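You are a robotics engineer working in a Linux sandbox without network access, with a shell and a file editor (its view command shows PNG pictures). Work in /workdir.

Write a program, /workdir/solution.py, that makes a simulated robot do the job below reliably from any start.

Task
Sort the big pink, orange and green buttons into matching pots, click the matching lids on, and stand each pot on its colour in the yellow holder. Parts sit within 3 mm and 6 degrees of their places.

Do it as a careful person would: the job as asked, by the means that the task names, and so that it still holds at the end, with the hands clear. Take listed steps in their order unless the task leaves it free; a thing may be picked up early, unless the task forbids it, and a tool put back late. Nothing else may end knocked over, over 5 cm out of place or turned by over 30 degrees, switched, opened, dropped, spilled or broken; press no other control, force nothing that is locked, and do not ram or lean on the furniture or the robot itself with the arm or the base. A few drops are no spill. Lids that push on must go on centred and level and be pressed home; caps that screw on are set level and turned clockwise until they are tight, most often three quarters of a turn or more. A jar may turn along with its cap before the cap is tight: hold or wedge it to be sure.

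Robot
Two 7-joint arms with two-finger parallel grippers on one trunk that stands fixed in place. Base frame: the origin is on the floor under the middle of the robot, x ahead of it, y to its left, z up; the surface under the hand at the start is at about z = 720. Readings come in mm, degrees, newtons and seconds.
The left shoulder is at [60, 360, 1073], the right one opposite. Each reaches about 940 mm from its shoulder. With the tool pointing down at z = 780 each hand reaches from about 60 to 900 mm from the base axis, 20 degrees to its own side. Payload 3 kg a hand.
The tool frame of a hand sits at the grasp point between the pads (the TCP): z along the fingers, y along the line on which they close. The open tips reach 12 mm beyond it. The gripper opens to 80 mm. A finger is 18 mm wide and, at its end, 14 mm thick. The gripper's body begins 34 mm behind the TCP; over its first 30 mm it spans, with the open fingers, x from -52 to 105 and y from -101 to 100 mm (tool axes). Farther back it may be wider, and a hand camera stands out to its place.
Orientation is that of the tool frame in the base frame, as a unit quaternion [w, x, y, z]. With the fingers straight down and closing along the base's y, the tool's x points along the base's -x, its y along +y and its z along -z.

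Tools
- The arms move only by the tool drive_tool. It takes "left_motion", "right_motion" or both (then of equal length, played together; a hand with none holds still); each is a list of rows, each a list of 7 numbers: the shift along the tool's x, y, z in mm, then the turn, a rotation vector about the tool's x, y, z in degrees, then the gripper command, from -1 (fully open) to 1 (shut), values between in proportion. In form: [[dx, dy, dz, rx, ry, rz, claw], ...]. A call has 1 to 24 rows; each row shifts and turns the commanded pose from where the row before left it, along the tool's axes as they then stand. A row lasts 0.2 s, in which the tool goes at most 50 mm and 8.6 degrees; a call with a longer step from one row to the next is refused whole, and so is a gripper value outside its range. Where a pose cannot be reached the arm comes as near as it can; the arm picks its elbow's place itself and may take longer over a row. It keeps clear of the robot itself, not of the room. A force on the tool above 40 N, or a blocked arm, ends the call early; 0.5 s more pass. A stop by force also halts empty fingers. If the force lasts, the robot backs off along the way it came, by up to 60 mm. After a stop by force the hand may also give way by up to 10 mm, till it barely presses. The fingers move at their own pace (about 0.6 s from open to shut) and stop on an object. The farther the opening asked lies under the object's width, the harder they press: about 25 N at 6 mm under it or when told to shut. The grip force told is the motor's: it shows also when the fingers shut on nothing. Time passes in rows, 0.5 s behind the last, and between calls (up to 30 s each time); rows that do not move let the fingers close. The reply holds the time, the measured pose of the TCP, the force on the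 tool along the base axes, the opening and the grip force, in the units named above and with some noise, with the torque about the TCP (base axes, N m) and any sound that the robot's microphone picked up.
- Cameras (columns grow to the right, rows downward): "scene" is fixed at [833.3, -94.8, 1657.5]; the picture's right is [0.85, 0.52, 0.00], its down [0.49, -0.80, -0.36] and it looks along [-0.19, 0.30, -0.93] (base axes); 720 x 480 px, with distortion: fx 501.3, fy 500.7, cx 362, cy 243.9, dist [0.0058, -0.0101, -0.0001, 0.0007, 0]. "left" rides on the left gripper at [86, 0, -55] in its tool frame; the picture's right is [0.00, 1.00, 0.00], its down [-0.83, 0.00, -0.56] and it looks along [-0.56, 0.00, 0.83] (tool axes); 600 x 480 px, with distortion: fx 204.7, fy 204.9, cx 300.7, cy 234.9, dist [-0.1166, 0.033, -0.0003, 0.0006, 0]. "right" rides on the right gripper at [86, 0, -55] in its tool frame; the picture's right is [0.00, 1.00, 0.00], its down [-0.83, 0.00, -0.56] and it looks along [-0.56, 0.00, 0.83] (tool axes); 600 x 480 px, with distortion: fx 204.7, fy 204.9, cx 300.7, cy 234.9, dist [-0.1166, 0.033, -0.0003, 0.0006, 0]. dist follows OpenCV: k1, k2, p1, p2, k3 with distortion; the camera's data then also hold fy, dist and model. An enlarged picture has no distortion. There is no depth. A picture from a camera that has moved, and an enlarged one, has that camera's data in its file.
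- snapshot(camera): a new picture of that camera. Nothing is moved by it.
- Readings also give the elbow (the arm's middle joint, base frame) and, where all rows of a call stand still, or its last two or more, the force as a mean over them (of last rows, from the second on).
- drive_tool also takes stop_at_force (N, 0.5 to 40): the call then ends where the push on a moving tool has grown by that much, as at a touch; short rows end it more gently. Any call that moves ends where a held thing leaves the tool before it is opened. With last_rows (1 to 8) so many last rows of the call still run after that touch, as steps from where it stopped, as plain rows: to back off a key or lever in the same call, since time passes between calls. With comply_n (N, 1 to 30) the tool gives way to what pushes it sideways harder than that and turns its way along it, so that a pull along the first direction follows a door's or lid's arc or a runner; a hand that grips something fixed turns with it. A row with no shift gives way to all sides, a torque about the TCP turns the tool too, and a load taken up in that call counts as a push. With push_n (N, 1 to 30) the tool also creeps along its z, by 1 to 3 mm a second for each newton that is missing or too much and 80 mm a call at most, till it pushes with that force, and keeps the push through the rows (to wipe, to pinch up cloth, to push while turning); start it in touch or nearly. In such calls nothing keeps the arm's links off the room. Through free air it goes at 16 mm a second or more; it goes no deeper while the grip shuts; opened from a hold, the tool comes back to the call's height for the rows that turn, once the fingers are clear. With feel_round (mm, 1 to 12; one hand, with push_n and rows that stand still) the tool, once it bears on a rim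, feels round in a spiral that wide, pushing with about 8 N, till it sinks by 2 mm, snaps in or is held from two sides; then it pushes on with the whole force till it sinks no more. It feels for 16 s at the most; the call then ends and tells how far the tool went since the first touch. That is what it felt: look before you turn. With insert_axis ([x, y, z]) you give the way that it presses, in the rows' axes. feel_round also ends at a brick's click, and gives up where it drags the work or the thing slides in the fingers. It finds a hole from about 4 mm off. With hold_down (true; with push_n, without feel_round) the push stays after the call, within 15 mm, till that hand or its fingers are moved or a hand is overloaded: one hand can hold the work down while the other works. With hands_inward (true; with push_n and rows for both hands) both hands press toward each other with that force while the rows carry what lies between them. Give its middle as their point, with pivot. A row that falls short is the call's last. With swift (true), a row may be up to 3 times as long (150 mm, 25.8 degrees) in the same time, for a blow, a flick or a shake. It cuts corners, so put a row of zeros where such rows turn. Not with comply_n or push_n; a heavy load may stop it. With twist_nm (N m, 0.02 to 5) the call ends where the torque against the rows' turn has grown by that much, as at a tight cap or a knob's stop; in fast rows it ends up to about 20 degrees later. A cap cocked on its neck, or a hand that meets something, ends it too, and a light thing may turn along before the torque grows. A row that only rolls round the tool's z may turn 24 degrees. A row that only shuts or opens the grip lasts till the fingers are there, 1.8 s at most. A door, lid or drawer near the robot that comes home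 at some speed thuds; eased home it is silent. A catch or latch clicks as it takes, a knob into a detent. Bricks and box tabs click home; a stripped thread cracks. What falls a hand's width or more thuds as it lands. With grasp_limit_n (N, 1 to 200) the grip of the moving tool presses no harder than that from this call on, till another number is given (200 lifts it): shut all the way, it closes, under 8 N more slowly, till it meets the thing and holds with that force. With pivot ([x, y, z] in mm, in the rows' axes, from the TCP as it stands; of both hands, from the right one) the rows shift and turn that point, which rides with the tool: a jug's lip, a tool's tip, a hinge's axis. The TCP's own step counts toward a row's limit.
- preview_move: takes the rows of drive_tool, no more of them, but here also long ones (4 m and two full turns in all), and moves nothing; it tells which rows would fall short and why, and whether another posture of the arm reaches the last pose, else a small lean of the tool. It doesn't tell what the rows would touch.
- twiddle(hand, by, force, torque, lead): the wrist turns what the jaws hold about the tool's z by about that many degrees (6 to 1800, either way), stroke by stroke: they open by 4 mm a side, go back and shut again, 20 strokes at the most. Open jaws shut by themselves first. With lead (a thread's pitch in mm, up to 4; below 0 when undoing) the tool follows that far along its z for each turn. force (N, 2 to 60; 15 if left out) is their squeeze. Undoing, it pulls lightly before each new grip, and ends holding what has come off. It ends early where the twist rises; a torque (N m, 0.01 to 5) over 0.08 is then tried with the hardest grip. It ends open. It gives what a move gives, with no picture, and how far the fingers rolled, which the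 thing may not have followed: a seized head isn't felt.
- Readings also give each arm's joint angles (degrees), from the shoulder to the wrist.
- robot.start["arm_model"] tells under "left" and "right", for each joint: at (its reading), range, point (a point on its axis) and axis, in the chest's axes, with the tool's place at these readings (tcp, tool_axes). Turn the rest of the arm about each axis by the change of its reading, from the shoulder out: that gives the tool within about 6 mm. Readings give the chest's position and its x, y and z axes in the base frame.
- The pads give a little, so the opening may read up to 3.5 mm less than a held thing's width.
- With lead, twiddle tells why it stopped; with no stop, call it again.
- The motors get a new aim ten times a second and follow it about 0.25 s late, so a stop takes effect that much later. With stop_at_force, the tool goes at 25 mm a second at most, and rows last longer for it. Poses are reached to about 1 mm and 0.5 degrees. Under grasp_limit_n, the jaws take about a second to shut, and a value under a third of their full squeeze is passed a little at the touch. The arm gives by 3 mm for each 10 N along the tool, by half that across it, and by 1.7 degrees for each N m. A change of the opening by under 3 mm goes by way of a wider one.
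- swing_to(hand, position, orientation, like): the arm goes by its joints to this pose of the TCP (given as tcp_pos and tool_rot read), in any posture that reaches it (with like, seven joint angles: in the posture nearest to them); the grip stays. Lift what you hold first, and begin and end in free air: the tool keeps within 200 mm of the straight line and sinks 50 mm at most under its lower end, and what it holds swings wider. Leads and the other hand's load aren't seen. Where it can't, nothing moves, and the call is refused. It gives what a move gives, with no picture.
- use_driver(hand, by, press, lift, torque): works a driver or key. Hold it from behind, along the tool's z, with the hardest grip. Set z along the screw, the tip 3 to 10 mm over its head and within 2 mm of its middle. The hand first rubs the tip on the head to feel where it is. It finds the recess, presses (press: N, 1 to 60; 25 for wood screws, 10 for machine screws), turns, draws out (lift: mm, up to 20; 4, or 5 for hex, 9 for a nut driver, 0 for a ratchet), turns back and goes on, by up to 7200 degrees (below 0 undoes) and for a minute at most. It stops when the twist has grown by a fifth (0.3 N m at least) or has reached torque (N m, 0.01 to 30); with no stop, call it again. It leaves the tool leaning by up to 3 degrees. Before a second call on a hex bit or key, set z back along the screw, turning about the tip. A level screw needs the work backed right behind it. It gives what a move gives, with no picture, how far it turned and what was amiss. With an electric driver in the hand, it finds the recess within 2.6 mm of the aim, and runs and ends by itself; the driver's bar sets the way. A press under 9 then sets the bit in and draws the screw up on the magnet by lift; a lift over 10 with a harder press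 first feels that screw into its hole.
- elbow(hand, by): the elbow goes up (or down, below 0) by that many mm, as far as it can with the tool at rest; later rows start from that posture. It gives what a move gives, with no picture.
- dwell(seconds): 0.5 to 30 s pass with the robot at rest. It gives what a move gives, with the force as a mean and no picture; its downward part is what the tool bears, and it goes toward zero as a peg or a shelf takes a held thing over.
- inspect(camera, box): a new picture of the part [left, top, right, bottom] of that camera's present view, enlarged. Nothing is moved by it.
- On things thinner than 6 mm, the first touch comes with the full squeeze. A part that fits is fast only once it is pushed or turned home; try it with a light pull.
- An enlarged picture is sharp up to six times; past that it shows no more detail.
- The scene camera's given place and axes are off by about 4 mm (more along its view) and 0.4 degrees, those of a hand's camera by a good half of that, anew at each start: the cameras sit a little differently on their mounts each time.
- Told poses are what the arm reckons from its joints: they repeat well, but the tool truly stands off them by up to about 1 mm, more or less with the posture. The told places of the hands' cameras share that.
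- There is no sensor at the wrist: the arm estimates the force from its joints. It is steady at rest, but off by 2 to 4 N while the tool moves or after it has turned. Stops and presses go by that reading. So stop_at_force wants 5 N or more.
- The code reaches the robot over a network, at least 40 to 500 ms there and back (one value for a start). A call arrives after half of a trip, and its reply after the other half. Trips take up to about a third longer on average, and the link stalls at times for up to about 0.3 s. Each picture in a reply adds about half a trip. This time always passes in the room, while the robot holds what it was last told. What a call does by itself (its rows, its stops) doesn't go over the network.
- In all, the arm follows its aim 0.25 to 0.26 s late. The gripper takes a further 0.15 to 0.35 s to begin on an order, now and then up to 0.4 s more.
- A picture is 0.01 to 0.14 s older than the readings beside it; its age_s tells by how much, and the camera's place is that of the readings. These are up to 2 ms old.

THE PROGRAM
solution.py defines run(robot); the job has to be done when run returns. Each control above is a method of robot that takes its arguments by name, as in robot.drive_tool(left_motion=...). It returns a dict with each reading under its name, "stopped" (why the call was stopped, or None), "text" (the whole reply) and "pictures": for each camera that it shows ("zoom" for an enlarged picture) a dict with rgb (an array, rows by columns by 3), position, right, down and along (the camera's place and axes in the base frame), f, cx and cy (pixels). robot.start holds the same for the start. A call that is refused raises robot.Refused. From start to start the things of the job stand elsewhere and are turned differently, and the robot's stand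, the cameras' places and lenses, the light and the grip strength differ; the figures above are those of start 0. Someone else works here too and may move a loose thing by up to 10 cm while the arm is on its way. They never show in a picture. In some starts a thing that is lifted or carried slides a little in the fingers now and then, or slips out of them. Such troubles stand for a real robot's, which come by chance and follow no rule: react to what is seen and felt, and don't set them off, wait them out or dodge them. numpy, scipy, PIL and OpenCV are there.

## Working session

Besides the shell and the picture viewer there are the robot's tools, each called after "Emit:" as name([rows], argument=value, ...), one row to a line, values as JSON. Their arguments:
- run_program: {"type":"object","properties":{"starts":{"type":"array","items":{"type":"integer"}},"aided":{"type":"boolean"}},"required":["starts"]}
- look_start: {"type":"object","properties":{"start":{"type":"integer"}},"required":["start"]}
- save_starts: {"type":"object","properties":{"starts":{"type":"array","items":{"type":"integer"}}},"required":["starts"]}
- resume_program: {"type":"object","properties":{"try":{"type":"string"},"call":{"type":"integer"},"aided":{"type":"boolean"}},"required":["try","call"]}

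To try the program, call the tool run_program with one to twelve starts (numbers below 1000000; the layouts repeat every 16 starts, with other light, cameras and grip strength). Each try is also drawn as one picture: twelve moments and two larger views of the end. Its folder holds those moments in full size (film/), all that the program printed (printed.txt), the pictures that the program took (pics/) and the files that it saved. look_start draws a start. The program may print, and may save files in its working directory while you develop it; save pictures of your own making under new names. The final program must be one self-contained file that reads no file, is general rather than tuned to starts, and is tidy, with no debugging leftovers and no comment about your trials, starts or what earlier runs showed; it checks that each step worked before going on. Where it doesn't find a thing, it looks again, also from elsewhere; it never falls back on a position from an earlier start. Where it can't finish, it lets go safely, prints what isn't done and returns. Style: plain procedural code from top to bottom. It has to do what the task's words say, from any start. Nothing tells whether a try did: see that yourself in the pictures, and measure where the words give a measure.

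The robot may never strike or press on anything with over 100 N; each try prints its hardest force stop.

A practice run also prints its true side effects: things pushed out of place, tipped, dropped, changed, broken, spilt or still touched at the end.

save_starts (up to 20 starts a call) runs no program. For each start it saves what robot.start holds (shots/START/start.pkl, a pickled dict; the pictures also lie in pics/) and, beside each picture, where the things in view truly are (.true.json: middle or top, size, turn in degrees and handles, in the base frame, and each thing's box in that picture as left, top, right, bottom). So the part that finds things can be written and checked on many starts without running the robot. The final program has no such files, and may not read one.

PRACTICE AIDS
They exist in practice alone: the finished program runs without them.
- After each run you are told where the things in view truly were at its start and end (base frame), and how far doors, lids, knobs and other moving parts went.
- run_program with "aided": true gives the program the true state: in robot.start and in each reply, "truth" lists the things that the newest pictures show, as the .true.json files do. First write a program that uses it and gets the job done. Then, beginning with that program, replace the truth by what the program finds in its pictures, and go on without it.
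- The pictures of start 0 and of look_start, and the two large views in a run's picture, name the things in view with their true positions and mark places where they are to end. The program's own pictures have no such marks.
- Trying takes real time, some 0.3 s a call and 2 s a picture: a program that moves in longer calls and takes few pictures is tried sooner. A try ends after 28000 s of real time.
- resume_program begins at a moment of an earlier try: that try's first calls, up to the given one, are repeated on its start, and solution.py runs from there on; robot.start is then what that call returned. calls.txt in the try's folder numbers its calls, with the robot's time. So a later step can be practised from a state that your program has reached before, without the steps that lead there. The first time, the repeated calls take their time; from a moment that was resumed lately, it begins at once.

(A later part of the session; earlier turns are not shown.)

View /workdir/runs/008_start0/film.png

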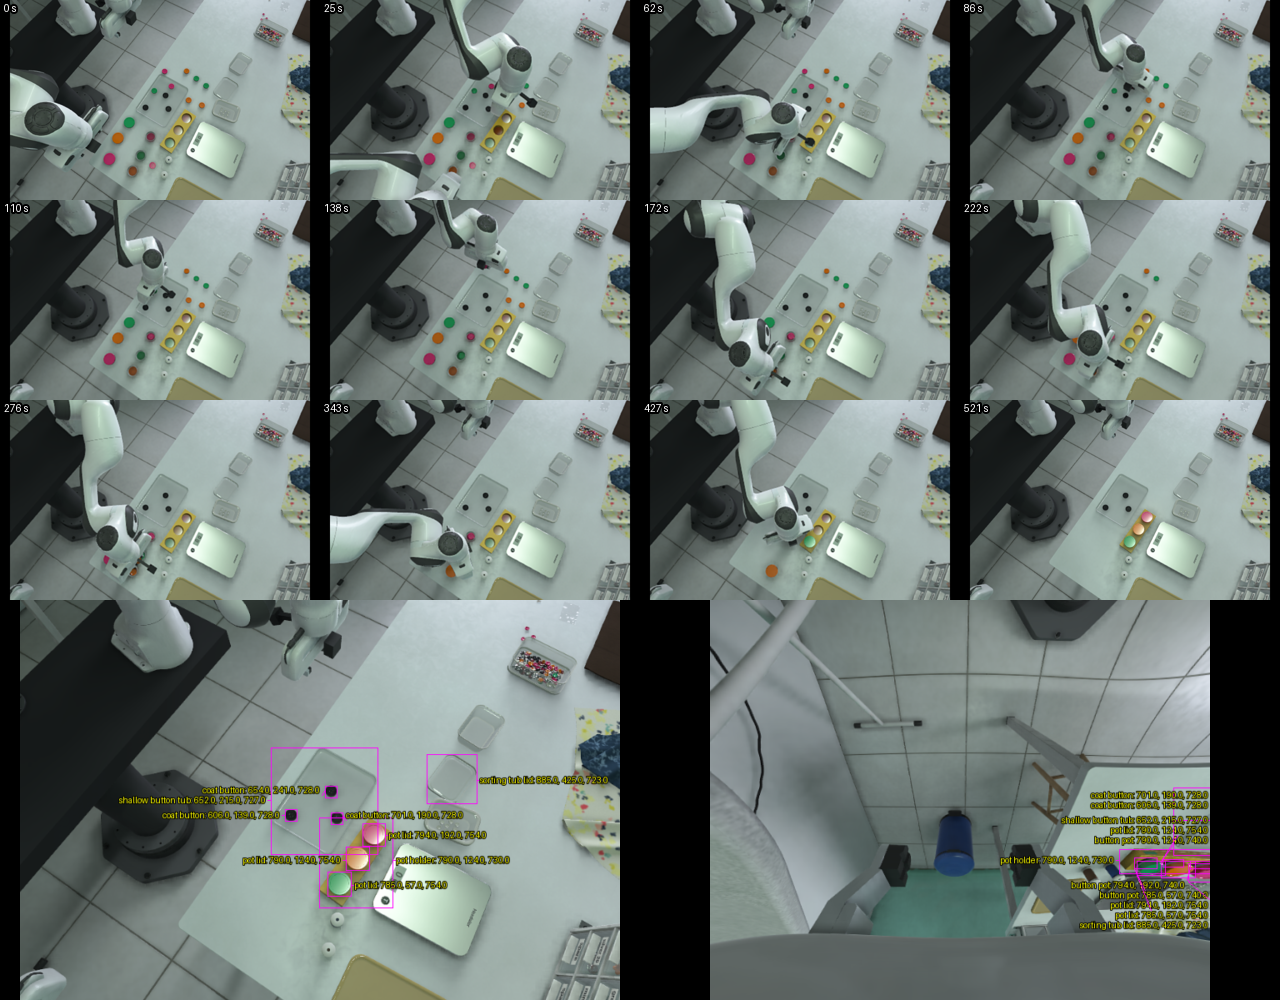

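```bash
cd /workdir && sed -n '/transfer #167 t/,$p' runs/008_start0/log.txt | grep -v '^      \. [a-z]' | cut -c1-260
```

```text
 transfer #167 t=284.9 orange lid [579.  -45.2 720.3   0.    0. ] -> orange pot [ 715.1 -126.1  720.5    0.     0. ]
   = plan #167 right direct=True merit 19.5 room [18.9 22.3] take [579.  -45.2 734.5  31.2   0. ] put [ 715.1 -126.1  758.7   55.7    0. ]
   . 168 291.0 left 24  [513.1, 377.7, 911.7] F [0.3, 4.8, 1.1] w 37.3 0.1 J [-15   0  13 146   0  34 -16]
   . 169 292.4 left 3  [499.1, 419.7, 919.2] F [-0.2, 5.8, 1.6] w 37.3 0.1 J [-18  -3  10 148   1  35  -8]
   . 170 295.7 right 12  [578.8, -44.7, 785.9] F [2.2, -3.3, -2.9] w 60.4 0.0 J [ 21  36  10 113 -12  31   8]
   = locate #171 orange lid [579.  -44.8 720.3   0.    0. ] 0.92 err [-0.   0.2  0.3] tilt 0
   . 172 297.2 right 2  [579.1, -45.0, 781.5] F [2.6, -2.7, -1.0] w 60.4 0.1 J [ 21  37  10 113 -12  30   8]
   . 173 298.4 right 2  [578.5, -44.1, 782.6] F [2.0, -2.7, -1.6] w 60.4 0.1 J [ 21  37  10 113 -12  31   8]
   . 174 302.1 right 15 {'stop_at_force': 7} [579.2, -44.3, 734.3] F [0.2, 0.0, 1.2] w 60.4 0.0 J [ 22  43   9 110 -13  27   9]
   . 175 303.9 right 1  [579.0, -44.3, 734.2] F [0.4, -0.1, 1.1] w 48.8 24.9 J [ 22  43   9 110 -13  27   9]
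   = pick #175 
   . 176 305.6 right 5  [578.7, -44.9, 787.8] F [-0.9, 1.2, -1.6] w 48.8 24.7 J [ 21  36  10 113 -12  32   8]
   . 177 308.0 right 8  [723.0, -117.2, 787.6] F [-2.2, 0.9, -0.3] w 48.8 25.6 J [  9  51  14  86 -15  45 -27]
   = carry #177 
   = check_grip #178 foot [-0.7  0.  14.3] pose [ 723.3 -116.7  773.3    1.1   -0.6] 0.95 err [ 0.3  1.2 -0.7] tilt 0
   = locate #178 orange pot [ 714.4 -125.3  720.5    0.     0. ] 1.00 err [-0.6  0.7  1. ] tilt 0
   . 179 309.6 right 2  [713.9, -124.7, 782.1] F [0.5, 1.7, 0.1] w 48.8 25.1 J [  8  50  14  90 -15  43 -27]
   click_on #179 [ 714.  -125.9  758.8   55.7    0. ]
     . 180 311.5 right 6 {'stop_at_force': 7} [714.0, -124.9, 768.5] F [-1.3, -0.3, 0.7] w 48.8 25.1 J [  9  51  13  89 -16  42 -27]
     . 181 312.6 right 2  [714.3, -125.9, 768.7] F [-1.2, -0.1, 0.1] w 48.8 24.5 J [  8  51  13  89 -16  42 -27]
     . 182 317.6 right 23 {'stop_at_force': 18} [714.7, -125.6, 758.1] F [0.2, 1.1, 1.1] w 48.8 24.5 J [  9  52  13  88 -16  41 -27] heard: snap stopped in row 21 (right hand): the force on the tool changed by as much as was asked; the commanded pose now lies 
     . 183 318.7 right 2  [713.5, -126.0, 758.1] F [0.1, 1.3, 0.0] w 48.8 25.0 J [  8  52  13  89 -16  41 -27]
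     . 184 320.2 right 1  [713.6, -125.9, 758.1] F [-0.2, 1.3, -0.6] w 60.1 0.0 J [  8  52  13  89 -16  41 -27]
     . 185 321.7 right 4  [713.5, -126.0, 787.3] F [0.7, 1.1, 0.1] w 60.1 0.1 J [  8  49  14  90 -15  43 -28]
     . 186 322.9 right 2  [713.6, -118.2, 797.5] F [1.1, -0.4, -0.9] w 60.1 0.1 J [  8  48  14  90 -15  44 -27]
     = locate #187 orange closed [ 713.  -126.4  720.5    0.     0. ] 1.00 err [-1.   0.6  1. ] tilt 0
   = click_on #187 [('ton', [4, -1, 7], 0), ('ton', [2, -4, 22], 0), ('ton', [4, -3, 14], 0), ('pot', [1, -1, 14], 0), ('lid', [1, -1, 28], 0)]
 = transfer #187 
 transfer #187 t=322.9 green lid [581.4  40.  720.2   0.    0. ] -> green pot [709.1 -55.3 720.4   0.    0. ]
   = plan #187 right direct=True merit 19.7 room [21.2 20.4] take [581.4  40.  734.4  31.5   0. ] put [709.1 -55.3 758.6  55.2   0. ]
   . 188 325.6 right 7  [580.3, 39.6, 788.2] F [-0.3, -0.5, -1.3] w 60.1 0.1 J [ 27  42  11 101 -12  37  13]
   = locate #189 green lid [581.1  40.3 720.2   0.    0. ] 0.82 err [-0.9  0.3  0.2] tilt 0
   . 190 327.1 right 2  [579.7, 40.1, 782.7] F [-0.3, -0.1, -0.7] w 60.1 0.1 J [ 28  43  11 101 -12  37  13]
   . 191 328.2 right 2  [581.2, 39.9, 782.9] F [0.4, 0.8, -0.3] w 60.1 0.0 J [ 28  43  10 101 -12  37  14]
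   . 192 332.0 right 15 {'stop_at_force': 7} [581.0, 40.2, 734.8] F [-1.0, -2.0, 0.8] w 60.1 0.1 J [ 29  49   9  98 -13  34  14]
   . 193 333.8 right 1  [581.0, 40.2, 734.8] F [-1.0, -2.1, 0.6] w 49.2 24.6 J [ 29  49   9  98 -13  34  14]
   = pick #193 
   . 194 335.5 right 5  [581.3, 39.8, 788.1] F [-0.8, -0.7, -2.0] w 49.2 24.9 J [ 28  43  10 101 -12  38  13]
   . 195 338.2 right 9  [717.1, -47.2, 788.7] F [-1.0, -0.7, -0.6] w 49.2 24.5 J [ 15  54  14  80 -15  48 -22]
   = carry #195 
   = check_grip #196 foot [-1.2  0.3 15.3] pose [717.6 -46.1 773.4   1.2  -0.7] 0.78 err [ 0.5  0.8 -0.6] tilt 0
   = locate #196 green pot [708.3 -54.7 720.4   0.    0. ] 0.74 err [-0.7  0.3  0.9] tilt 0
   . 197 339.8 right 2  [708.4, -55.8, 784.6] F [0.8, 0.1, -0.4] w 49.2 24.8 J [ 14  52  13  83 -15  46 -22]
   click_on #197 [707.8 -55.8 759.7  55.2   0. ]
     . 198 341.7 right 6 {'stop_at_force': 7} [708.6, -55.4, 770.1] F [-1.0, -1.5, 0.9] w 49.2 24.9 J [ 15  54  13  83 -15  45 -22]
     . 199 342.8 right 2  [707.5, -56.1, 770.5] F [-0.3, -1.1, 0.6] w 49.2 24.9 J [ 15  54  13  83 -15  45 -22]
     . 200 343.9 right 2  [707.3, -56.1, 769.5] F [-0.5, -0.5, 0.1] w 49.2 24.6 J [ 14  54  13  83 -15  45 -22]
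     . 201 345.0 right 2  [708.4, -55.6, 769.5] F [-1.1, -1.2, 0.0] w 49.2 24.7 J [ 15  54  13  82 -15  45 -22]
     . 202 350.1 right 23 {'stop_at_force': 18} [708.8, -55.0, 758.8] F [-0.4, 0.7, 2.1] w 49.2 24.4 J [ 15  56  13  82 -15  44 -22] heard: snap stopped in row 22 (right hand): the force on the tool changed by as much as was asked; the commanded pose now lies 
     . 203 351.2 right 2  [707.1, -56.2, 759.1] F [-0.2, 1.3, 0.4] w 49.2 24.6 J [ 15  55  13  82 -15  44 -22]
     . 204 352.8 right 1  [707.1, -56.2, 759.1] F [-0.1, 1.0, 0.1] w 60.4 0.1 J [ 15  55  13  82 -16  44 -22]
     . 205 354.4 right 4  [706.9, -56.4, 787.6] F [-0.7, 0.4, -0.2] w 60.4 0.0 J [ 14  52  13  84 -15  46 -22]
     . 206 355.5 right 2  [722.8, -56.6, 797.0] F [-0.8, 0.8, 0.9] w 60.4 0.1 J [ 14  54  14  79 -15  49 -23]
     = locate #207 green closed [706.8 -56.2 720.4   0.    0. ] 0.91 err [-0.2  0.8  0.9] tilt 0
   = click_on #207 [('ton', [5, 1, 8], 0), ('ton', [5, -1, 23], 0), ('ton', [4, 0, 15], 0), ('pot', [0, -1, 15], 0), ('lid', [0, -1, 29], 0)]
 = transfer #207 
 transfer #207 t=355.5 pink lid [ 600.4 -137.6  720.1    0.     0. ] -> pink pot [701.9  35.6 720.3   0.    0. ]
   = plan #207 left direct=True merit 20.0 room [20.4 21.2] take [ 600.4 -137.6  734.3   -0.6    0. ] put [701.9  35.6 758.5  -2.8   0. ]
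   . 208 357.3 right 3  [723.4, -55.8, 817.8] F [-0.3, 0.1, -0.2] w 60.4 0.0 J [ 14  51  14  80 -14  51 -23]
   . 209 360.5 right 12  [501.2, -421.7, 921.6] F [0.6, -0.2, -1.4] w 60.4 0.2 J [ -9  -3   1 147   0  36  -8]
   . 210 364.6 left 16  [600.6, -138.4, 787.3] F [-0.7, 5.7, 1.2] w 60.4 0.0 J [ 31  56  15  77 -17  49  51]
   = locate #211 pink lid [ 601.5 -137.   720.1    0.     0. ] 0.95 err [0.5 1.  0.1] tilt 0
   . 212 366.1 left 2  [602.2, -137.9, 782.9] F [-1.4, 6.4, 1.3] w 60.4 0.0 J [ 31  57  15  76 -17  49  51]
   . 213 367.2 left 2  [601.5, -136.6, 782.8] F [-1.0, 5.3, 1.0] w 60.4 0.1 J [ 31  57  15  76 -17  50  50]
   . 214 370.9 left 15 {'stop_at_force': 7} [601.8, -136.9, 734.5] F [0.2, -0.3, 0.8] w 60.4 0.1 J [ 31  63  16  73 -19  47  51]
   . 215 372.7 left 1  [601.8, -136.9, 734.7] F [0.5, -0.4, 0.8] w 48.8 24.5 J [ 31  63  16  73 -19  47  51]
   = pick #215 
   . 216 374.4 left 5  [601.7, -135.8, 788.7] F [0.2, -0.3, -0.6] w 48.8 25.2 J [ 30  56  16  77 -18  50  51]
   . 217 377.0 left 9  [710.2, 35.7, 798.9] F [0.4, -0.5, -0.4] w 48.8 25.2 J [ 15  53  15  80 -16  49  32]
   = carry #217 
   = check_grip #218 foot [-1.   0.2 14.9] pose [711.2  35.9 784.   -0.2  -1.3] 0.93 err [ 2.1  0.9 -1. ] tilt 0
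   = locate #218 pink pot [701.7  36.1 720.3   0.    0. ] 1.00 err [0.7 1.1 0.8] tilt 0
   . 219 378.5 left 2  [701.6, 36.4, 783.7] F [0.8, -0.8, 0.4] w 48.8 25.0 J [ 15  53  15  82 -17  47  32]
   click_on #219 [700.7  35.9 759.2  -2.8   0. ]
     . 220 380.5 left 6 {'stop_at_force': 7} [701.2, 36.2, 769.8] F [0.6, 0.3, 0.6] w 48.8 24.7 J [ 15  55  15  82 -17  46  33]
     . 221 381.6 left 2  [701.1, 36.3, 769.6] F [-0.1, 0.8, 0.6] w 48.8 25.1 J [ 15  55  15  82 -17  46  33]
     . 222 382.7 left 2  [700.3, 35.7, 768.6] F [0.3, -0.2, -0.2] w 48.8 25.2 J [ 15  55  14  82 -17  45  33]
     . 223 383.8 left 2  [700.4, 35.6, 769.5] F [0.6, 0.1, -0.3] w 48.8 25.2 J [ 15  55  15  82 -17  46  33]
     . 224 388.9 left 23 {'stop_at_force': 18} [702.3, 34.8, 758.7] F [-2.0, 0.3, 1.5] w 48.8 24.5 J [ 16  56  14  81 -17  45  33] heard: snap stopped in row 22 (left hand): the force on the tool changed by as much as was asked; the commanded pose now lies on 
     . 225 390.0 left 2  [699.2, 36.1, 758.7] F [-0.8, 0.4, 1.2] w 48.8 24.6 J [ 16  56  14  82 -17  44  33]
     . 226 391.3 left 1  [699.2, 36.1, 758.7] F [-0.8, 0.5, 0.6] w 60.1 0.0 J [ 16  56  14  82 -17  44  33]
     . 227 392.9 left 4  [699.5, 36.8, 786.7] F [-1.1, -0.4, -1.1] w 60.1 0.2 J [ 15  53  15  83 -16  46  33]
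     . 228 394.0 left 2  [707.0, 36.8, 797.4] F [-1.7, 1.6, 0.2] w 60.1 0.1 J [ 15  52  15  82 -16  48  32]
     = locate #229 pink closed [698.7  36.2 720.3   0.    0. ] 1.00 err [0.7 0.2 0.8] tilt 0
   = click_on #229 [('ton', [1, 0, 15], 0), ('ton', [3, 0, 8], 0), ('ton', [1, 2, 23], 0), ('pot', [-1, 0, 15], 0), ('lid', [-1, 0, 29], 0)]
 = transfer #229 
 transfer #229 t=394.0 green closed [706.8 -56.2 720.4   0.    0. ] -> green hole [786.8  56.1 719.8   0.    0. ]
   = plan #229 left direct=True merit 17.9 room [21.1 21.7] take [706.8 -56.2 754.5 -50.8   8. ] put [786.8  56.1 757.9 -52.7   8. ]
   . 230 396.7 left 8  [713.6, -63.8, 787.9] F [-0.4, -1.1, -0.9] w 60.1 0.0 J [ 17  63  23  69 -25  45  -8]
   = locate #231 green closed [708.2 -56.7 720.4   0.    0. ] 0.96 err [1.2 0.3 0.9] tilt 0
   . 232 398.4 left 2  [706.5, -55.7, 782.3] F [-0.3, -0.2, -0.4] w 60.1 0.1 J [ 16  61  23  73 -25  43  -7]
   . 233 399.6 left 2  [708.4, -56.7, 783.2] F [-0.9, -1.2, -0.4] w 60.1 0.0 J [ 16  62  23  72 -25  43  -7]
   . 234 402.3 left 10 {'stop_at_force': 7} [707.9, -56.7, 754.2] F [0.5, 0.2, 0.9] w 60.1 0.1 J [ 17  65  22  70 -25  42  -7]
   . 235 404.3 left 1  [708.4, -56.9, 754.4] F [0.2, -0.5, 1.2] w 49.5 24.8 J [ 17  65  22  69 -25  43  -8]
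   = pick #235 
   . 236 406.0 left 5  [708.7, -57.2, 807.2] F [1.2, -0.6, -0.5] w 49.5 25.3 J [ 16  59  24  72 -24  46  -8]
   . 237 408.2 left 7  [803.1, 40.3, 816.4] F [0.5, 0.1, -0.5] w 49.5 25.3 J [ 10  68  24  53 -21  56 -24]
   = carry #237 
   = check_grip #238 foot [ 4.2  2.3 35.1] pose [805.2  41.  781.    2.4  -3.3] 0.82 err [ 1.3 -0.6 -0.5] tilt 0
   = locate #238 green hole [787.9  56.2 719.8   0.    0. ] 1.00 err [ -3.1 -67.8   0.3] tilt 0
   . 239 410.1 left 4  [786.0, 55.6, 782.9] F [0.4, -0.7, 0.3] w 49.5 25.0 J [  6  66  25  63 -24  49 -22]
   stand_in #239 [785.7  55.4 759.1 -52.7   8. ]
     . 240 411.6 left 4 {'stop_at_force': 7} [785.7, 55.5, 778.6] F [-0.1, 0.0, 0.2] w 49.5 25.9 J [  7  67  25  63 -24  48 -22]
     . 241 412.7 left 2  [785.9, 55.7, 778.9] F [-0.3, 0.5, -0.2] w 49.5 25.0 J [  7  67  24  63 -24  48 -21]
     . 242 417.4 left 20 {'stop_at_force': 7} [785.9, 56.0, 759.5] F [1.4, -1.0, 3.4] w 49.5 24.9 J [  7  69  24  62 -24  47 -22]
     . 243 419.1 left 1  [785.4, 56.5, 757.7] F [-0.2, -0.4, -0.1] w 59.7 0.1 J [  7  69  24  62 -24  47 -22]
     . 244 420.6 left 4  [784.8, 56.1, 788.5] F [-0.1, -0.7, -0.9] w 59.7 0.2 J [  6  65  24  64 -24  48 -21]
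   = stand_in #244 [('ton', [19, -14, 69], 0), ('ton', [18, -15, 77], 0), ('pot', [15, -15, 77], 0), ('lid', [15, -15, 91], 0)]
 = transfer #244 
 transfer #244 t=420.6 pink closed [698.7  36.2 720.3   0.    0. ] -> pink hole [795.2 191.8 719.9   0.    0. ]
   = plan #244 left direct=True merit 19.9 room [22.3 50. ] take [698.7  36.2 753.3 -38.9   0. ] put [795.2 191.8 756.9 -36.9   0. ]
   . 245 422.2 left 4  [698.5, 21.0, 798.7] F [1.2, 1.2, 0.9] w 59.7 0.0 J [ 12  54  21  81 -22  49   1]
   = locate #246 pink closed [699.1  35.9 720.3   0.    0. ] 1.00 err [ 1.1 -0.1  0.8] tilt 0
   . 247 423.6 left 2  [698.8, 36.9, 783.1] F [1.2, 0.2, 0.1] w 59.7 0.0 J [ 11  54  20  83 -23  47   0]
   . 248 424.7 left 2  [699.4, 35.4, 783.2] F [0.0, 0.1, 0.0] w 59.7 0.1 J [ 11  54  20  82 -23  47   0]
   . 249 427.5 left 10 {'stop_at_force': 7} [699.3, 35.7, 754.2] F [0.8, 1.1, -0.2] w 59.7 0.1 J [ 12  58  19  81 -23  45   0]
   . 250 429.3 left 1  [699.1, 36.0, 753.3] F [0.4, 1.6, 1.0] w 49.5 25.0 J [ 12  58  19  81 -23  45   0]
   = pick #250 
   . 251 431.0 left 5  [699.4, 35.2, 807.5] F [0.9, 0.2, 0.1] w 49.5 25.1 J [ 11  52  20  83 -22  49   0]
   . 252 433.8 left 10  [810.4, 167.6, 817.4] F [-0.1, 0.2, 0.5] w 49.5 24.7 J [  3  63  19  60 -20  60 -14]
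   = carry #252 
   = check_grip #253 foot [-0.9  0.9 33. ] pose [811.7 167.9 784.4  -2.   -0.6] 0.84 err [ 1.6  0.4 -0.1] tilt 0
   = locate #253 pink hole [796.  191.9 719.9   0.    0. ] 1.00 err [ 6.  67.9  0.4] tilt 0
   . 254 435.7 left 4  [794.9, 191.3, 781.9] F [0.7, -0.1, -0.7] w 49.5 24.7 J [  1  62  18  66 -20  56 -15]
   stand_in #254 [795.5 191.1 756.9 -36.9  -1.6]
     . 255 437.2 left 4 {'stop_at_force': 7} [795.1, 191.3, 777.3] F [-0.1, -0.4, 0.5] w 49.5 24.6 J [  1  63  18  66 -20  56 -15]
     . 256 438.3 left 2  [794.9, 191.3, 777.2] F [0.4, -0.1, 0.3] w 49.5 25.1 J [  1  62  18  66 -21  55 -14]
     . 257 439.4 left 2  [796.4, 191.1, 777.0] F [-0.5, 0.8, -0.5] w 49.5 25.1 J [  1  63  18  65 -20  56 -15]
     . 258 440.5 left 2  [794.8, 191.1, 776.7] F [-0.2, 1.0, -1.2] w 49.5 24.9 J [  1  63  18  66 -20  56 -15]
     . 259 445.4 left 20 {'stop_at_force': 7} [795.1, 191.4, 758.5] F [-0.6, -0.2, 1.9] w 49.5 25.2 J [  2  65  18  64 -21  55 -15] stopped in row 20 (left hand): the force on the tool changed by as much as was asked; the commanded pose now lies on the row's l
     . 260 446.7 left 1  [795.1, 191.4, 758.4] F [-0.4, -0.6, 1.0] w 59.7 0.0 J [  2  65  18  64 -21  55 -15]
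     . 261 448.2 left 4  [795.0, 191.3, 787.2] F [0.1, -0.7, 0.8] w 59.7 0.1 J [  1  62  18  66 -20  56 -15]
   = stand_in #261 []
 = transfer #261 
 transfer #261 t=448.2 orange closed [ 713.  -126.4  720.5    0.     0. ] -> orange hole [791.1 123.9 720.    0.    0. ]
   = plan #261 left direct=True merit 16.3 room [50. 22.] take [ 713.  -126.4  755.4  -66.7   15. ] put [791.1 123.9 758.9 -65.9  15. ]
   . 262 451.0 left 10  [713.3, -134.2, 786.1] F [-0.8, -0.1, 0.6] w 59.7 0.0 J [ 21  71  27  56 -23  45 -24]
   = locate #263 orange closed [ 714.4 -126.7  720.5    0.     0. ] 1.00 err [0.4 0.3 1. ] tilt 0
   . 264 452.5 left 2  [714.7, -126.7, 782.3] F [-0.3, -1.7, 0.7] w 59.7 0.1 J [ 20  71  27  57 -23  44 -25]
   . 265 455.1 left 9 {'stop_at_force': 7} [715.1, -126.8, 754.1] F [-0.2, 0.3, 0.6] w 59.7 0.1 J [ 21  75  26  54 -23  43 -25]
   . 266 457.1 left 1  [715.3, -126.7, 754.4] F [0.1, 0.6, 0.6] w 49.5 24.7 J [ 21  75  26  54 -23  43 -25]
   = pick #266 
   . 267 458.8 left 5  [715.2, -126.3, 805.9] F [-0.3, -0.4, 0.1] w 49.5 25.1 J [ 20  68  27  59 -22  45 -24]
   . 268 462.0 left 12  [790.7, 108.0, 816.3] F [-0.3, 1.4, -0.7] w 49.5 25.2 J [ -5  60  31  75 -21  42 -41]
   = carry #268 
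   = check_grip #269 foot [ 8.4  1.2 33.5] pose [792.1 108.  781.7   0.9  -0.7] 0.79 err [ 0.9 -1.2  0.2] tilt 0
   = locate #269 orange hole [791.  123.7 720.    0.    0. ] 1.00 err [ 1.  -0.3  0.5] tilt 0
   . 270 463.7 left 3  [790.1, 123.5, 782.2] F [0.8, -1.0, -0.4] w 49.5 24.9 J [ -6  63  30  76 -22  39 -42]
   stand_in #270 [789.6 123.7 758.5 -65.9  15. ]
     . 271 465.2 left 4 {'stop_at_force': 7} [789.8, 123.3, 777.6] F [-0.3, -0.6, -0.4] w 49.5 24.4 J [ -6  63  30  75 -22  39 -42]
     . 272 466.4 left 2  [789.3, 124.3, 778.9] F [0.0, 0.4, -0.8] w 49.5 24.9 J [ -6  63  30  76 -22  39 -42]
     . 273 467.5 left 2  [789.8, 123.4, 778.4] F [-0.1, 0.6, -1.0] w 49.5 25.8 J [ -6  63  30  75 -22  39 -42]
     . 274 472.2 left 20 {'stop_at_force': 7} [790.3, 122.9, 759.2] F [-1.0, -0.1, 3.9] w 49.5 24.9 J [ -5  65  29  74 -22  38 -43]
     . 275 473.5 left 1  [789.7, 123.5, 757.3] F [-1.0, -0.1, 1.1] w 59.7 0.1 J [ -5  66  29  74 -22  38 -43]
     . 276 475.0 left 4  [790.2, 123.0, 788.9] F [-0.5, 1.3, 0.6] w 59.7 0.0 J [ -6  62  30  76 -21  39 -42]
   = stand_in #276 [('der', [-1, 0, 10], 0), ('ton', [2, -16, 69], 0), ('ton', [0, -19, 84], 0), ('ton', [2, -18, 77], 0), ('pot', [0, -15, 77], 0), ('lid', [0, -15, 91], 0)]
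 = transfer #276 
 survey #276 t=475.0
   . 277 476.6 left 4  [790.4, 123.3, 818.4] F [-0.3, 0.3, -0.8] w 59.7 0.2 J [ -6  59  31  77 -20  41 -42]
 FAIL survey #304 button:0 lid:0 pot:0 closed:0 stood:3 hole:3 mounts {'left': array([-0.1, -0.2,  1.9, -0.2, -0.1, -0.1]), 'right': array([ 0.8,  0.2,  3.9, -0.2,  0.2,  0.2])} tilted set()
 . 305 512.4 left 24  [511.8, 405.3, 920.4] F [-0.7, 1.6, 1.5] w 59.7 0.0 J [-39  -2  34 146   1  36 -13]
 . 306 514.3 left 2  [500.8, 419.0, 921.0] F [-0.2, 1.6, 2.4] w 59.7 0.0 J [-40  -3  33 147   2  36  -9]
 . 307 519.8 right 24  [512.5, -418.6, 920.3] F [2.1, -0.5, -1.0] w 60.4 0.0 J [-22  -1  15 145   0  36 -14]
 . 308 520.9 right 2  [501.4, -420.8, 921.7] F [1.1, -0.5, -1.6] w 60.4 0.1 J [-22  -3  15 147   1  36  -8]
 real 413.7432789802551
```

Emit:
run_program(starts=[1,2,3,4,5,6,7,8], aided=true)

```text
start 1: the program ran to its end; ended at 717 s after 353 calls; force stops 0; side effects: none; picture: runs/009_start1/film.png
truly, at the start (base frame, mm): pot holder middle [848.0, 139.0, 730.0], turned -86.0 degrees; coat button middle [639.0, 306.0, 728.0], turned 120.0 degrees; coat button middle [767.0, 418.0, 724.0], turned -120.0 degrees; coat button middle [601.0, -61.0, 724.0], turned -25.0 degrees; coat button middle [687.0, 402.0, 724.0], turned -169.0 degrees; coat button middle [727.0, -111.0, 724.0], turned 78.0 degrees; coat button middle [602.0, 139.0, 724.0], turned 138.0 degrees; coat button middle [658.0, 242.0, 728.0], turned -113.0 degrees; coat button middle [841.0, 330.0, 724.0], turned 110.0 degrees; coat button middle [734.0, 296.0, 728.0], turned -126.0 degrees; button pot middle [737.0, 36.0, 735.0], turned -123.0 degrees; button pot middle [834.0, -148.0, 735.0], turned 111.0 degrees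; button pot middle [739.0, -42.0, 735.0], turned -59.0 degrees; pot lid middle [611.0, -139.0, 725.0], turned -96.0 degrees; pot lid middle [662.0, -49.0, 725.0], turned -84.0 degrees; pot lid middle [632.0, 32.0, 725.0], turned -96.0 degrees
truly, at the end (base frame, mm): pot holder middle [849.0, 139.0, 730.0], turned -86.0 degrees; coat button middle [851.0, 138.0, 733.0], turned 74.0 degrees; coat button middle [852.0, 136.0, 740.0], turned 87.0 degrees; coat button middle [853.0, 74.0, 740.0], turned -107.0 degrees; button pot middle [844.0, 207.0, 740.0], turned -120.0 degrees; button pot middle [850.0, 138.0, 740.0], turned 111.0 degrees; button pot middle [854.0, 72.0, 740.0], turned -42.0 degrees; pot lid middle [844.0, 207.0, 754.0], turned -139.0 degrees; pot lid middle [850.0, 138.0, 754.0], turned -82.0 degrees; pot lid middle [854.0, 72.0, 754.0], turned -82.0 degrees; coat button middle [705.0, 240.0, 728.0], turned -7.0 degrees; shallow button tub middle [703.0, 215.0, 727.0], turned -90.0 degrees; coat button middle [656.0, 139.0, 728.0], turned -47.0 degrees; coat button middle [751.0, 189.0, 728.0], turned -6.0 degrees

start 2: the program ran to its end; ended at 662 s after 404 calls; force stops 1, the hardest at 40 N; side effects: none; picture: runs/009_start2/film.png
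truly, at the start (base frame, mm): pot holder middle [843.0, 42.0, 730.0], turned -88.0 degrees; coat button middle [598.0, 128.0, 724.0], turned -36.0 degrees; coat button middle [880.0, 197.0, 724.0], turned 78.0 degrees; coat button middle [687.0, 202.0, 728.0], turned -112.0 degrees; coat button middle [618.0, 279.0, 724.0], turned -82.0 degrees; coat button middle [708.0, -29.0, 724.0], turned -92.0 degrees; coat button middle [659.0, -40.0, 724.0], turned -171.0 degrees; coat button middle [786.0, 287.0, 724.0], turned 14.0 degrees; coat button middle [822.0, 228.0, 724.0], turned 70.0 degrees; coat button middle [707.0, 325.0, 724.0], turned -130.0 degrees; button pot middle [735.0, -100.0, 735.0], turned -92.0 degrees; button pot middle [843.0, -235.0, 735.0], turned -97.0 degrees; button pot middle [814.0, -152.0, 735.0], turned 11.0 degrees; pot lid middle [645.0, -251.0, 725.0], turned -4.0 degrees; pot lid middle [736.0, -202.0, 725.0], turned -60.0 degrees; pot lid middle [639.0, -126.0, 725.0], turned -93.0 degrees
truly, at the end (base frame, mm): pot holder middle [844.0, 41.0, 730.0], turned -87.0 degrees; button pot middle [841.0, 109.0, 740.0], turned -93.0 degrees; button pot middle [845.0, 40.0, 740.0], turned -100.0 degrees; button pot middle [848.0, -26.0, 740.0], turned 12.0 degrees; pot lid middle [841.0, 109.0, 754.0], turned -7.0 degrees; pot lid middle [845.0, 40.0, 754.0], turned -61.0 degrees; pot lid middle [848.0, -26.0, 754.0], turned -92.0 degrees; coat button middle [704.0, 141.0, 728.0], turned -6.0 degrees; shallow button tub middle [702.0, 115.0, 727.0], turned -90.0 degrees

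start 3: the program ran to its end; ended at 539 s after 306 calls; force stops 0; side effects: none; picture: runs/009_start3/film.png
truly, at the start (base frame, mm): pot holder middle [742.0, 75.0, 730.0], turned -90.0 degrees; coat button middle [732.0, 267.0, 724.0], turned 40.0 degrees; coat button middle [498.0, 83.0, 724.0], turned -159.0 degrees; coat button middle [603.0, 294.0, 724.0], turned -174.0 degrees; coat button middle [636.0, -49.0, 724.0], turned -34.0 degrees; coat button middle [602.0, 141.0, 728.0], turned -27.0 degrees; coat button middle [559.0, -92.0, 724.0], turned -95.0 degrees; coat button middle [542.0, 324.0, 724.0], turned -175.0 degrees; coat button middle [495.0, 184.0, 724.0], turned -163.0 degrees; coat button middle [664.0, 11.0, 724.0], turned -71.0 degrees; button pot middle [698.0, -99.0, 735.0], turned 16.0 degrees; button pot middle [639.0, -202.0, 735.0], turned -114.0 degrees; button pot middle [541.0, -170.0, 735.0], turned -78.0 degrees; pot lid middle [728.0, -185.0, 725.0], turned -89.0 degrees; pot lid middle [623.0, -126.0, 725.0], turned 177.0 degrees; pot lid middle [538.0, -18.0, 725.0], turned -138.0 degrees
truly, at the end (base frame, mm): pot holder middle [741.0, 75.0, 730.0], turned -90.0 degrees; coat button middle [744.0, 7.0, 733.0], turned -34.0 degrees; coat button middle [739.0, 74.0, 733.0], turned -61.0 degrees; coat button middle [743.0, 77.0, 740.0], turned -172.0 degrees; button pot middle [741.0, 142.0, 740.0], turned 15.0 degrees; button pot middle [741.0, 76.0, 740.0], turned -122.0 degrees; button pot middle [741.0, 8.0, 740.0], turned -77.0 degrees; pot lid middle [741.0, 142.0, 754.0], turned -87.0 degrees; pot lid middle [741.0, 76.0, 754.0], turned 157.0 degrees; pot lid middle [741.0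, 8.0, 754.0], turned -140.0 degrees; coat button middle [604.0, 191.0, 728.0], turned -6.0 degrees; shallow button tub middle [602.0, 165.0, 727.0], turned -90.0 degrees; coat button middle [651.0, 140.0, 728.0], turned -5.0 degrees; coat button middle [556.0, 89.0, 728.0], turned -47.0 degrees; sorting tub lid middle [835.0, 375.0, 723.0], turned -6.0 degrees; sorting tub middle [835.0, 520.0, 740.0], turned -6.0 degrees

start 4: the program ran to its end; ended at 638 s after 402 calls; force stops 0; side effects: none; picture: runs/009_start4/film.png
truly, at the start (base frame, mm): pot holder middle [792.0, 75.0, 730.0], turned -90.0 degrees; coat button middle [585.0, -8.0, 724.0], turned 83.0 degrees; coat button middle [550.0, 48.0, 724.0], turned 8.0 degrees; coat button middle [550.0, 145.0, 724.0], turned 136.0 degrees; coat button middle [714.0, 3.0, 724.0], turned 91.0 degrees; coat button middle [683.0, 401.0, 724.0], turned 163.0 degrees; coat button middle [705.0, 225.0, 728.0], turned -176.0 degrees; coat button middle [794.0, 267.0, 724.0], turned -3.0 degrees; coat button middle [656.0, 257.0, 728.0], turned 36.0 degrees; coat button middle [699.0, 89.0, 728.0], turned -6.0 degrees; button pot middle [652.0, -27.0, 735.0], turned -144.0 degrees; button pot middle [774.0, -117.0, 735.0], turned -102.0 degrees; button pot middle [695.0, -104.0, 735.0], turned -96.0 degrees; pot lid middle [604.0, -174.0, 725.0], turned 98.0 degrees; pot lid middle [610.0, -102.0, 725.0], turned -90.0 degrees; pot lid middle [705.0, -178.0, 725.0], turned 93.0 degrees
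truly, at the end (base frame, mm): pot holder middle [792.0, 75.0, 730.0], turned -90.0 degrees; coat button middle [774.0, -117.0, 728.0], turned 74.0 degrees; coat button middle [649.0, -25.0, 728.0], turned 7.0 degrees; coat button middle [693.0, -101.0, 743.0], turned 145.0 degrees; coat button middle [686.0, 398.0, 724.0], turned 159.0 degrees; coat button middle [654.0, -26.0, 735.0], turned -173.0 degrees; coat button middle [651.0, -25.0, 743.0], turned -3.0 degrees; coat button middle [779.0, -118.0, 735.0], turned 96.0 degrees; coat button middle [698.0, -105.0, 735.0], turned -9.0 degrees; button pot middle [652.0, -26.0, 735.0], turned -144.0 degrees; button pot middle [775.0, -117.0, 735.0], turned -102.0 degrees; button pot middle [695.0, -104.0, 735.0], turned -96.0 degrees; pot lid middle [604.0, -174.0, 725.0], turned 98.0 degrees; pot lid middle [610.0, -102.0, 725.0], turned -90.0 degrees; pot lid middle [705.0, -178.0, 725.0], turned 93.0 degrees; sorting tub lid middle [885.0, 375.0, 723.0], turned -6.0 degrees

start 5: the program ran to its end; ended at 537 s after 335 calls; force stops 0; side effects: none; picture: runs/009_start5/film.png
truly, at the start (base frame, mm): pot holder middle [804.0, 124.0, 730.0], turned -88.0 degrees; coat button middle [642.0, 444.0, 724.0], turned 41.0 degrees; coat button middle [791.0, 270.0, 724.0], turned 126.0 degrees; coat button middle [786.0, 381.0, 724.0], turned 80.0 degrees; coat button middle [554.0, 171.0, 724.0], turned -106.0 degrees; coat button middle [760.0, -68.0, 724.0], turned 85.0 degrees; coat button middle [586.0, 368.0, 724.0], turned 63.0 degrees; coat button middle [726.0, 426.0, 724.0], turned 108.0 degrees; coat button middle [607.0, 210.0, 728.0], turned -21.0 degrees; coat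 button middle [699.0, 139.0, 728.0], turned -6.0 degrees; button pot middle [707.0, 37.0, 735.0], turned -173.0 degrees; button pot middle [706.0, -142.0, 735.0], turned -114.0 degrees; button pot middle [677.0, -41.0, 735.0], turned -69.0 degrees; pot lid middle [578.0, -23.0, 725.0], turned -80.0 degrees; pot lid middle [787.0, -138.0, 725.0], turned -91.0 degrees; pot lid middle [618.0, 51.0, 725.0], turned -5.0 degrees
truly, at the end (base frame, mm): pot holder middle [804.0, 124.0, 730.0], turned -88.0 degrees; coat button middle [805.0, 61.0, 740.0], turned -108.0 degrees; coat button middle [809.0, 126.0, 733.0], turned 91.0 degrees; coat button middle [808.0, 122.0, 740.0], turned -170.0 degrees; coat button middle [802.0, 57.0, 733.0], turned -6.0 degrees; button pot middle [802.0, 193.0, 740.0], turned -172.0 degrees; button pot middle [805.0, 125.0, 740.0], turned -111.0 degrees; button pot middle [805.0, 57.0, 740.0], turned -70.0 degrees; pot lid middle [802.0, 193.0, 754.0], turned -80.0 degrees; pot lid middle [805.0, 125.0, 754.0], turned -87.0 degrees; pot lid middle [805.0, 57.0, 754.0], turned -3.0 degrees; coat button middle [654.0, 241.0, 728.0], turned -6.0 degrees; shallow button tub middle [652.0, 215.0, 727.0], turned -90.0 degrees; coat button middle [606.0, 139.0, 728.0], turned -47.0 degrees; coat button middle [701.0, 190.0, 728.0], turned -5.0 degrees; sorting tub lid middle [885.0, 425.0, 723.0], turned -6.0 degrees

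start 6: the program ran to its end; ended at 523 s after 311 calls; force stops 0; side effects: none; picture: runs/009_start6/film.png
truly, at the start (base frame, mm): pot holder middle [792.0, 74.0, 730.0], turned -89.0 degrees; coat button middle [585.0, 337.0, 724.0], turned -42.0 degrees; coat button middle [671.0, -134.0, 724.0], turned -99.0 degrees; coat button middle [785.0, -136.0, 724.0], turned 169.0 degrees; coat button middle [551.0, 269.0, 724.0], turned -96.0 degrees; coat button middle [767.0, 364.0, 724.0], turned -18.0 degrees; coat button middle [587.0, 140.0, 728.0], turned 84.0 degrees; coat button middle [674.0, 366.0, 724.0], turned 53.0 degrees; coat button middle [820.0, 244.0, 724.0], turned -119.0 degrees; coat button middle [699.0, 89.0, 728.0], turned -6.0 degrees; button pot middle [747.0, -75.0, 735.0], turned 7.0 degrees; button pot middle [734.0, -204.0, 735.0], turned -140.0 degrees; button pot middle [710.0, 3.0, 735.0], turned 126.0 degrees; pot lid middle [631.0, -209.0, 725.0], turned 44.0 degrees; pot lid middle [590.0, -125.0, 725.0], turned -157.0 degrees; pot lid middle [631.0, -6.0, 725.0], turned 71.0 degrees
truly, at the end (base frame, mm): pot holder middle [792.0, 74.0, 730.0], turned -89.0 degrees; button pot middle [791.0, 142.0, 740.0], turned 5.0 degrees; button pot middle [793.0, 74.0, 740.0], turned -123.0 degrees; button pot middle [793.0, 7.0, 740.0], turned 122.0 degrees; pot lid middle [791.0, 142.0, 754.0], turned 49.0 degrees; pot lid middle [793.0, 74.0, 754.0], turned -139.0 degrees; pot lid middle [793.0, 7.0, 754.0], turned 72.0 degrees; coat button middle [654.0, 191.0, 728.0], turned -6.0 degrees; shallow button tub middle [652.0, 165.0, 727.0], turned -90.0 degrees; coat button middle [701.0, 140.0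, 728.0], turned -5.0 degrees; coat button middle [606.0, 89.0, 728.0], turned -47.0 degrees; sorting tub lid middle [885.0, 375.0, 723.0], turned -6.0 degrees; sorting tub middle [885.0, 520.0, 740.0], turned -6.0 degrees

start 7: the program ran to its end; ended at 697 s after 420 calls; force stops 0; side effects: none; picture: runs/009_start7/film.png
truly, at the start (base frame, mm): pot holder middle [849.0, 74.0, 730.0], turned -84.0 degrees; coat button middle [738.0, 383.0, 724.0], turned 166.0 degrees; coat button middle [803.0, 337.0, 724.0], turned -93.0 degrees; coat button middle [597.0, -103.0, 724.0], turned -73.0 degrees; coat button middle [600.0, 152.0, 724.0], turned -111.0 degrees; coat button middle [598.0, 78.0, 724.0], turned -17.0 degrees; coat button middle [649.0, -78.0, 724.0], turned -133.0 degrees; coat button middle [677.0, 335.0, 724.0], turned 35.0 degrees; coat button middle [865.0, 215.0, 724.0], turned -5.0 degrees; coat button middle [753.0, -210.0, 724.0], turned 93.0 degrees; button pot middle [750.0, -12.0, 735.0], turned 32.0 degrees; button pot middle [827.0, -205.0, 735.0], turned 20.0 degrees; button pot middle [797.0, -95.0, 735.0], turned -64.0 degrees; pot lid middle [626.0, -197.0, 725.0], turned 39.0 degrees; pot lid middle [715.0, -111.0, 725.0], turned -5.0 degrees; pot lid middle [637.0, -6.0, 725.0], turned -81.0 degrees
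truly, at the end (base frame, mm): pot holder middle [849.0, 74.0, 730.0], turned -84.0 degrees; coat button middle [667.0, 25.0, 724.0], turned -126.0 degrees; button pot middle [843.0, 142.0, 740.0], turned 33.0 degrees; button pot middle [849.0, 74.0, 740.0], turned 15.0 degrees; button pot middle [856.0, 7.0, 740.0], turned -64.0 degrees; pot lid middle [843.0, 142.0, 754.0], turned 38.0 degrees; pot lid middle [849.0, 74.0, 754.0], turned -7.0 degrees; pot lid middle [856.0, 7.0, 754.0], turned -87.0 degrees; coat button middle [704.0, 191.0, 728.0], turned -6.0 degrees; shallow button tub middle [702.0, 165.0, 727.0], turned -90.0 degrees; coat button middle [656.0, 89.0, 728.0], turned -47.0 degrees; coat button middle [751.0, 140.0, 728.0], turned -5.0 degrees

start 8: the program ran to its end; ended at 666 s after 352 calls; force stops 0; side effects: none; picture: runs/009_start8/film.png
truly, at the start (base frame, mm): pot holder middle [798.0, 150.0, 730.0], turned -91.0 degrees; coat button middle [778.0, 412.0, 724.0], turned -140.0 degrees; coat button middle [604.0, 242.0, 728.0], turned -56.0 degrees; coat button middle [556.0, 46.0, 724.0], turned 104.0 degrees; coat button middle [608.0, 404.0, 724.0], turned -73.0 degrees; coat button middle [706.0, 129.0, 728.0], turned -138.0 degrees; coat button middle [700.0, 377.0, 724.0], turned -179.0 degrees; coat button middle [819.0, 323.0, 724.0], turned -60.0 degrees; coat button middle [548.0, 165.0, 724.0], turned 15.0 degrees; coat button middle [620.0, 307.0, 728.0], turned 15.0 degrees; button pot middle [712.0, 13.0, 735.0], turned -167.0 degrees; button pot middle [827.0, -126.0, 735.0], turned 172.0 degrees; button pot middle [751.0, -127.0, 735.0], turned -132.0 degrees; pot lid middle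 [628.0, -143.0, 725.0], turned -97.0 degrees; pot lid middle [599.0, -44.0, 725.0], turned -70.0 degrees; pot lid middle [634.0, 40.0, 725.0], turned -85.0 degrees
truly, at the end (base frame, mm): pot holder middle [798.0, 150.0, 730.0], turned -91.0 degrees; coat button middle [805.0, 216.0, 733.0], turned -55.0 degrees; coat button middle [796.0, 145.0, 740.0], turned 62.0 degrees; button pot middle [801.0, 217.0, 740.0], turned -167.0 degrees; button pot middle [799.0, 149.0, 740.0], turned 172.0 degrees; button pot middle [798.0, 81.0, 740.0], turned -129.0 degrees; pot lid middle [801.0, 217.0, 754.0], turned -97.0 degrees; pot lid middle [799.0, 149.0, 754.0], turned -144.0 degrees; pot lid middle [798.0, 81.0, 754.0], turned -81.0 degrees; coat button middle [654.0, 241.0, 728.0], turned -6.0 degrees; shallow button tub middle [652.0, 215.0, 727.0], turned -90.0 degrees; coat button middle [605.0, 139.0, 728.0], turned -47.0 degrees; coat button middle [700.0, 190.0, 728.0], turned -6.0 degrees; sorting tub lid middle [885.0, 425.0, 723.0], turned -6.0 degrees
```

```bash
cd /workdir; cat > tmp/sum.sh <<'E'
for d in "$@"; do echo "== $d"; grep -E 'FAIL|= survey|^ real|slide_free|direct=False|thud|left the' $d/log.txt | grep -v 'FAIL transfer' | sed -E 's/mounts \{[^}]*\}//; s/J \[[^]]*\]//' | cut -c1-${W:-200}; done
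E
sh tmp/sum.sh runs/009_start*
```

```text
== runs/009_start1
 = survey #27 button:9 lid:3 pot:3 closed:0 stood:0 hole:3  tilted set()
   = plan #130 left direct=False merit 17.4 room [28.4 15.3] take [840.2 330.7 734.3 -32.1   8. ] put [ 676.  -116.   734.8  -31.7    8. ]
   = slide_free #168 
   = plan #168 left direct=False merit 17.8 room [20.  17.7] take [677.1 295.7 737.4 -89.9   0. ] put [ 676.  -116.   733.7 -121.7    0. ]
   = plan #286 right direct=False merit 18.0 room [43.3 50. ] take [ 833.7 -147.   754.    15.4    8. ] put [734.    0.  754.1  16.1   8. ]
 FAIL survey #349 button:0 lid:0 pot:0 closed:0 stood:3 hole:3  tilted set()
 real 578.2160594463348
== runs/009_start2
 = survey #27 button:9 lid:3 pot:3 closed:0 stood:0 hole:3  tilted set()
   = plan #76 left direct=False merit 18.9 room [13.2 23.6] take [686.7 201.6 737.2 -92.2   0. ] put [702.  -42.  733.7 -92.1   0. ]
   FAIL check_grip #111 foot [ 4.   0.  14.9] pose [ 733.8 -100.4  771.1   -0.1    0. ] 0.30 err [ 0.8 -0.4 -1.2] tilt 0
 = survey #143 button:5 lid:3 pot:3 closed:0 stood:0 hole:3  tilted {('coat button', (743.0, -101.0, 745.0), 64)}
   = plan #176 left direct=False merit 19.5 room [30.8 16.2] take [822.  227.3 733.4  14.1   0. ] put [674.  -68.  733.7  13.1   0. ]
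   = plan #220 left direct=False merit 19.7 room [50.  22.2] take [707.  324.4 732.6 -69.1   0. ] put [700.  -44.  733.7 -68.3   0. ]
   = plan #338 right direct=False merit 18.1 room [20.7 45.2] take [ 841.3 -236.6  754.9    3.     8. ] put [702.  -56.  754.1   1.3   8. ]
 FAIL survey #400 button:0 lid:0 pot:0 closed:0 stood:3 hole:3  tilted set()
 real 565.7195518016815
== runs/009_start3
 = survey #27 button:9 lid:3 pot:3 closed:0 stood:0 hole:3  tilted set()
 FAIL survey #302 button:0 lid:0 pot:0 closed:0 stood:3 hole:3  tilted set()
 real 467.6249077320099
== runs/009_start4
 = survey #27 button:9 lid:3 pot:3 closed:0 stood:0 hole:3  tilted set()
   FAIL carry #158 
 FAIL survey #190 button:1 lid:3 pot:3 closed:0 stood:0 hole:3  tilted set()
   FAIL carry #198 
 FAIL survey #230 button:1 lid:3 pot:3 closed:0 stood:0 hole:3  tilted set()
   FAIL carry #238 
 FAIL survey #270 button:1 lid:3 pot:3 closed:0 stood:0 hole:3  tilted set()
   FAIL carry #278 
 FAIL survey #310 button:1 lid:3 pot:3 closed:0 stood:0 hole:3  tilted set()
   FAIL carry #318 
 FAIL survey #350 button:1 lid:3 pot:3 closed:0 stood:0 hole:3  tilted set()
   FAIL carry #358 
 FAIL survey #390 button:1 lid:3 pot:3 closed:0 stood:0 hole:3  tilted set()
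   FAIL carry #398 
 real 544.3641052246094
== runs/009_start5
 = survey #27 button:9 lid:3 pot:3 closed:0 stood:0 hole:3  tilted set()
   FAIL locate #106 orange button [607.4 209.2 724.    0.    0. ] 0.00 err [-48.6  19.2  -0.2] tilt 0
   FAIL pick #106 
 = survey #134 button:4 lid:3 pot:3 closed:0 stood:0 hole:3  tilted set()
 FAIL survey #331 button:0 lid:0 pot:0 closed:0 stood:3 hole:3  tilted set()
 real 497.3234555721283
== runs/009_start6
 = survey #27 button:9 lid:3 pot:3 closed:0 stood:0 hole:3  tilted set()
 FAIL survey #307 button:0 lid:0 pot:0 closed:0 stood:3 hole:3  tilted {('coat button', (789.0, 144.0, 733.0), 180)}
 real 466.22739696502686
== runs/009_start7
 = survey #27 button:9 lid:3 pot:3 closed:0 stood:0 hole:3  tilted set()
   FAIL pick #34 
 = survey #64 button:9 lid:3 pot:3 closed:0 stood:0 hole:3  tilted set()
   = plan #171 left direct=False merit 12.8 room [ 7.8 28.7] take [865.  216.5 735.5 -46.1  15. ] put [658.  -72.  735.6 -47.8  15. ]
   = plan #200 left direct=False merit 19.8 room [50.  21.6] take [738.  383.8 734.  -34.    0. ] put [658.  -72.  733.7 -35.8   0. ]
   FAIL pick #252 
 = survey #281 button:1 lid:2 pot:2 closed:1 stood:0 hole:3  tilted {('coat button', (667.0, 25.0, 724.0), 180)}
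   = plan #355 right direct=False merit 18.9 room [45.9 50. ] take [ 825.7 -203.8  753.5   -0.5    0. ] put [732.   -4.  753.   -2.1   0. ]
 FAIL survey #416 button:1 lid:0 pot:0 closed:0 stood:3 hole:3  tilted {('coat button', (667.0, 25.0, 724.0), 180)}
 real 634.9849529266357
== runs/009_start8
 = survey #27 button:9 lid:3 pot:3 closed:0 stood:0 hole:3  tilted set()
   = slide_free #69 
   = plan #149 left direct=False merit 19.7 room [28.7 20.4] take [ 777.9  413.8  733.6 -133.7    0. ] put [ 704.   -52.   733.7 -134.6    0. ]
   = plan #289 right direct=False merit 16.0 room [19.3 23. ] take [ 826.8 -123.6  754.9   71.1   15. ] put [734.    0.  754.9  70.1  15. ]
 FAIL survey #348 button:0 lid:0 pot:0 closed:0 stood:3 hole:3  tilted set()
 real 579.1900596618652
```

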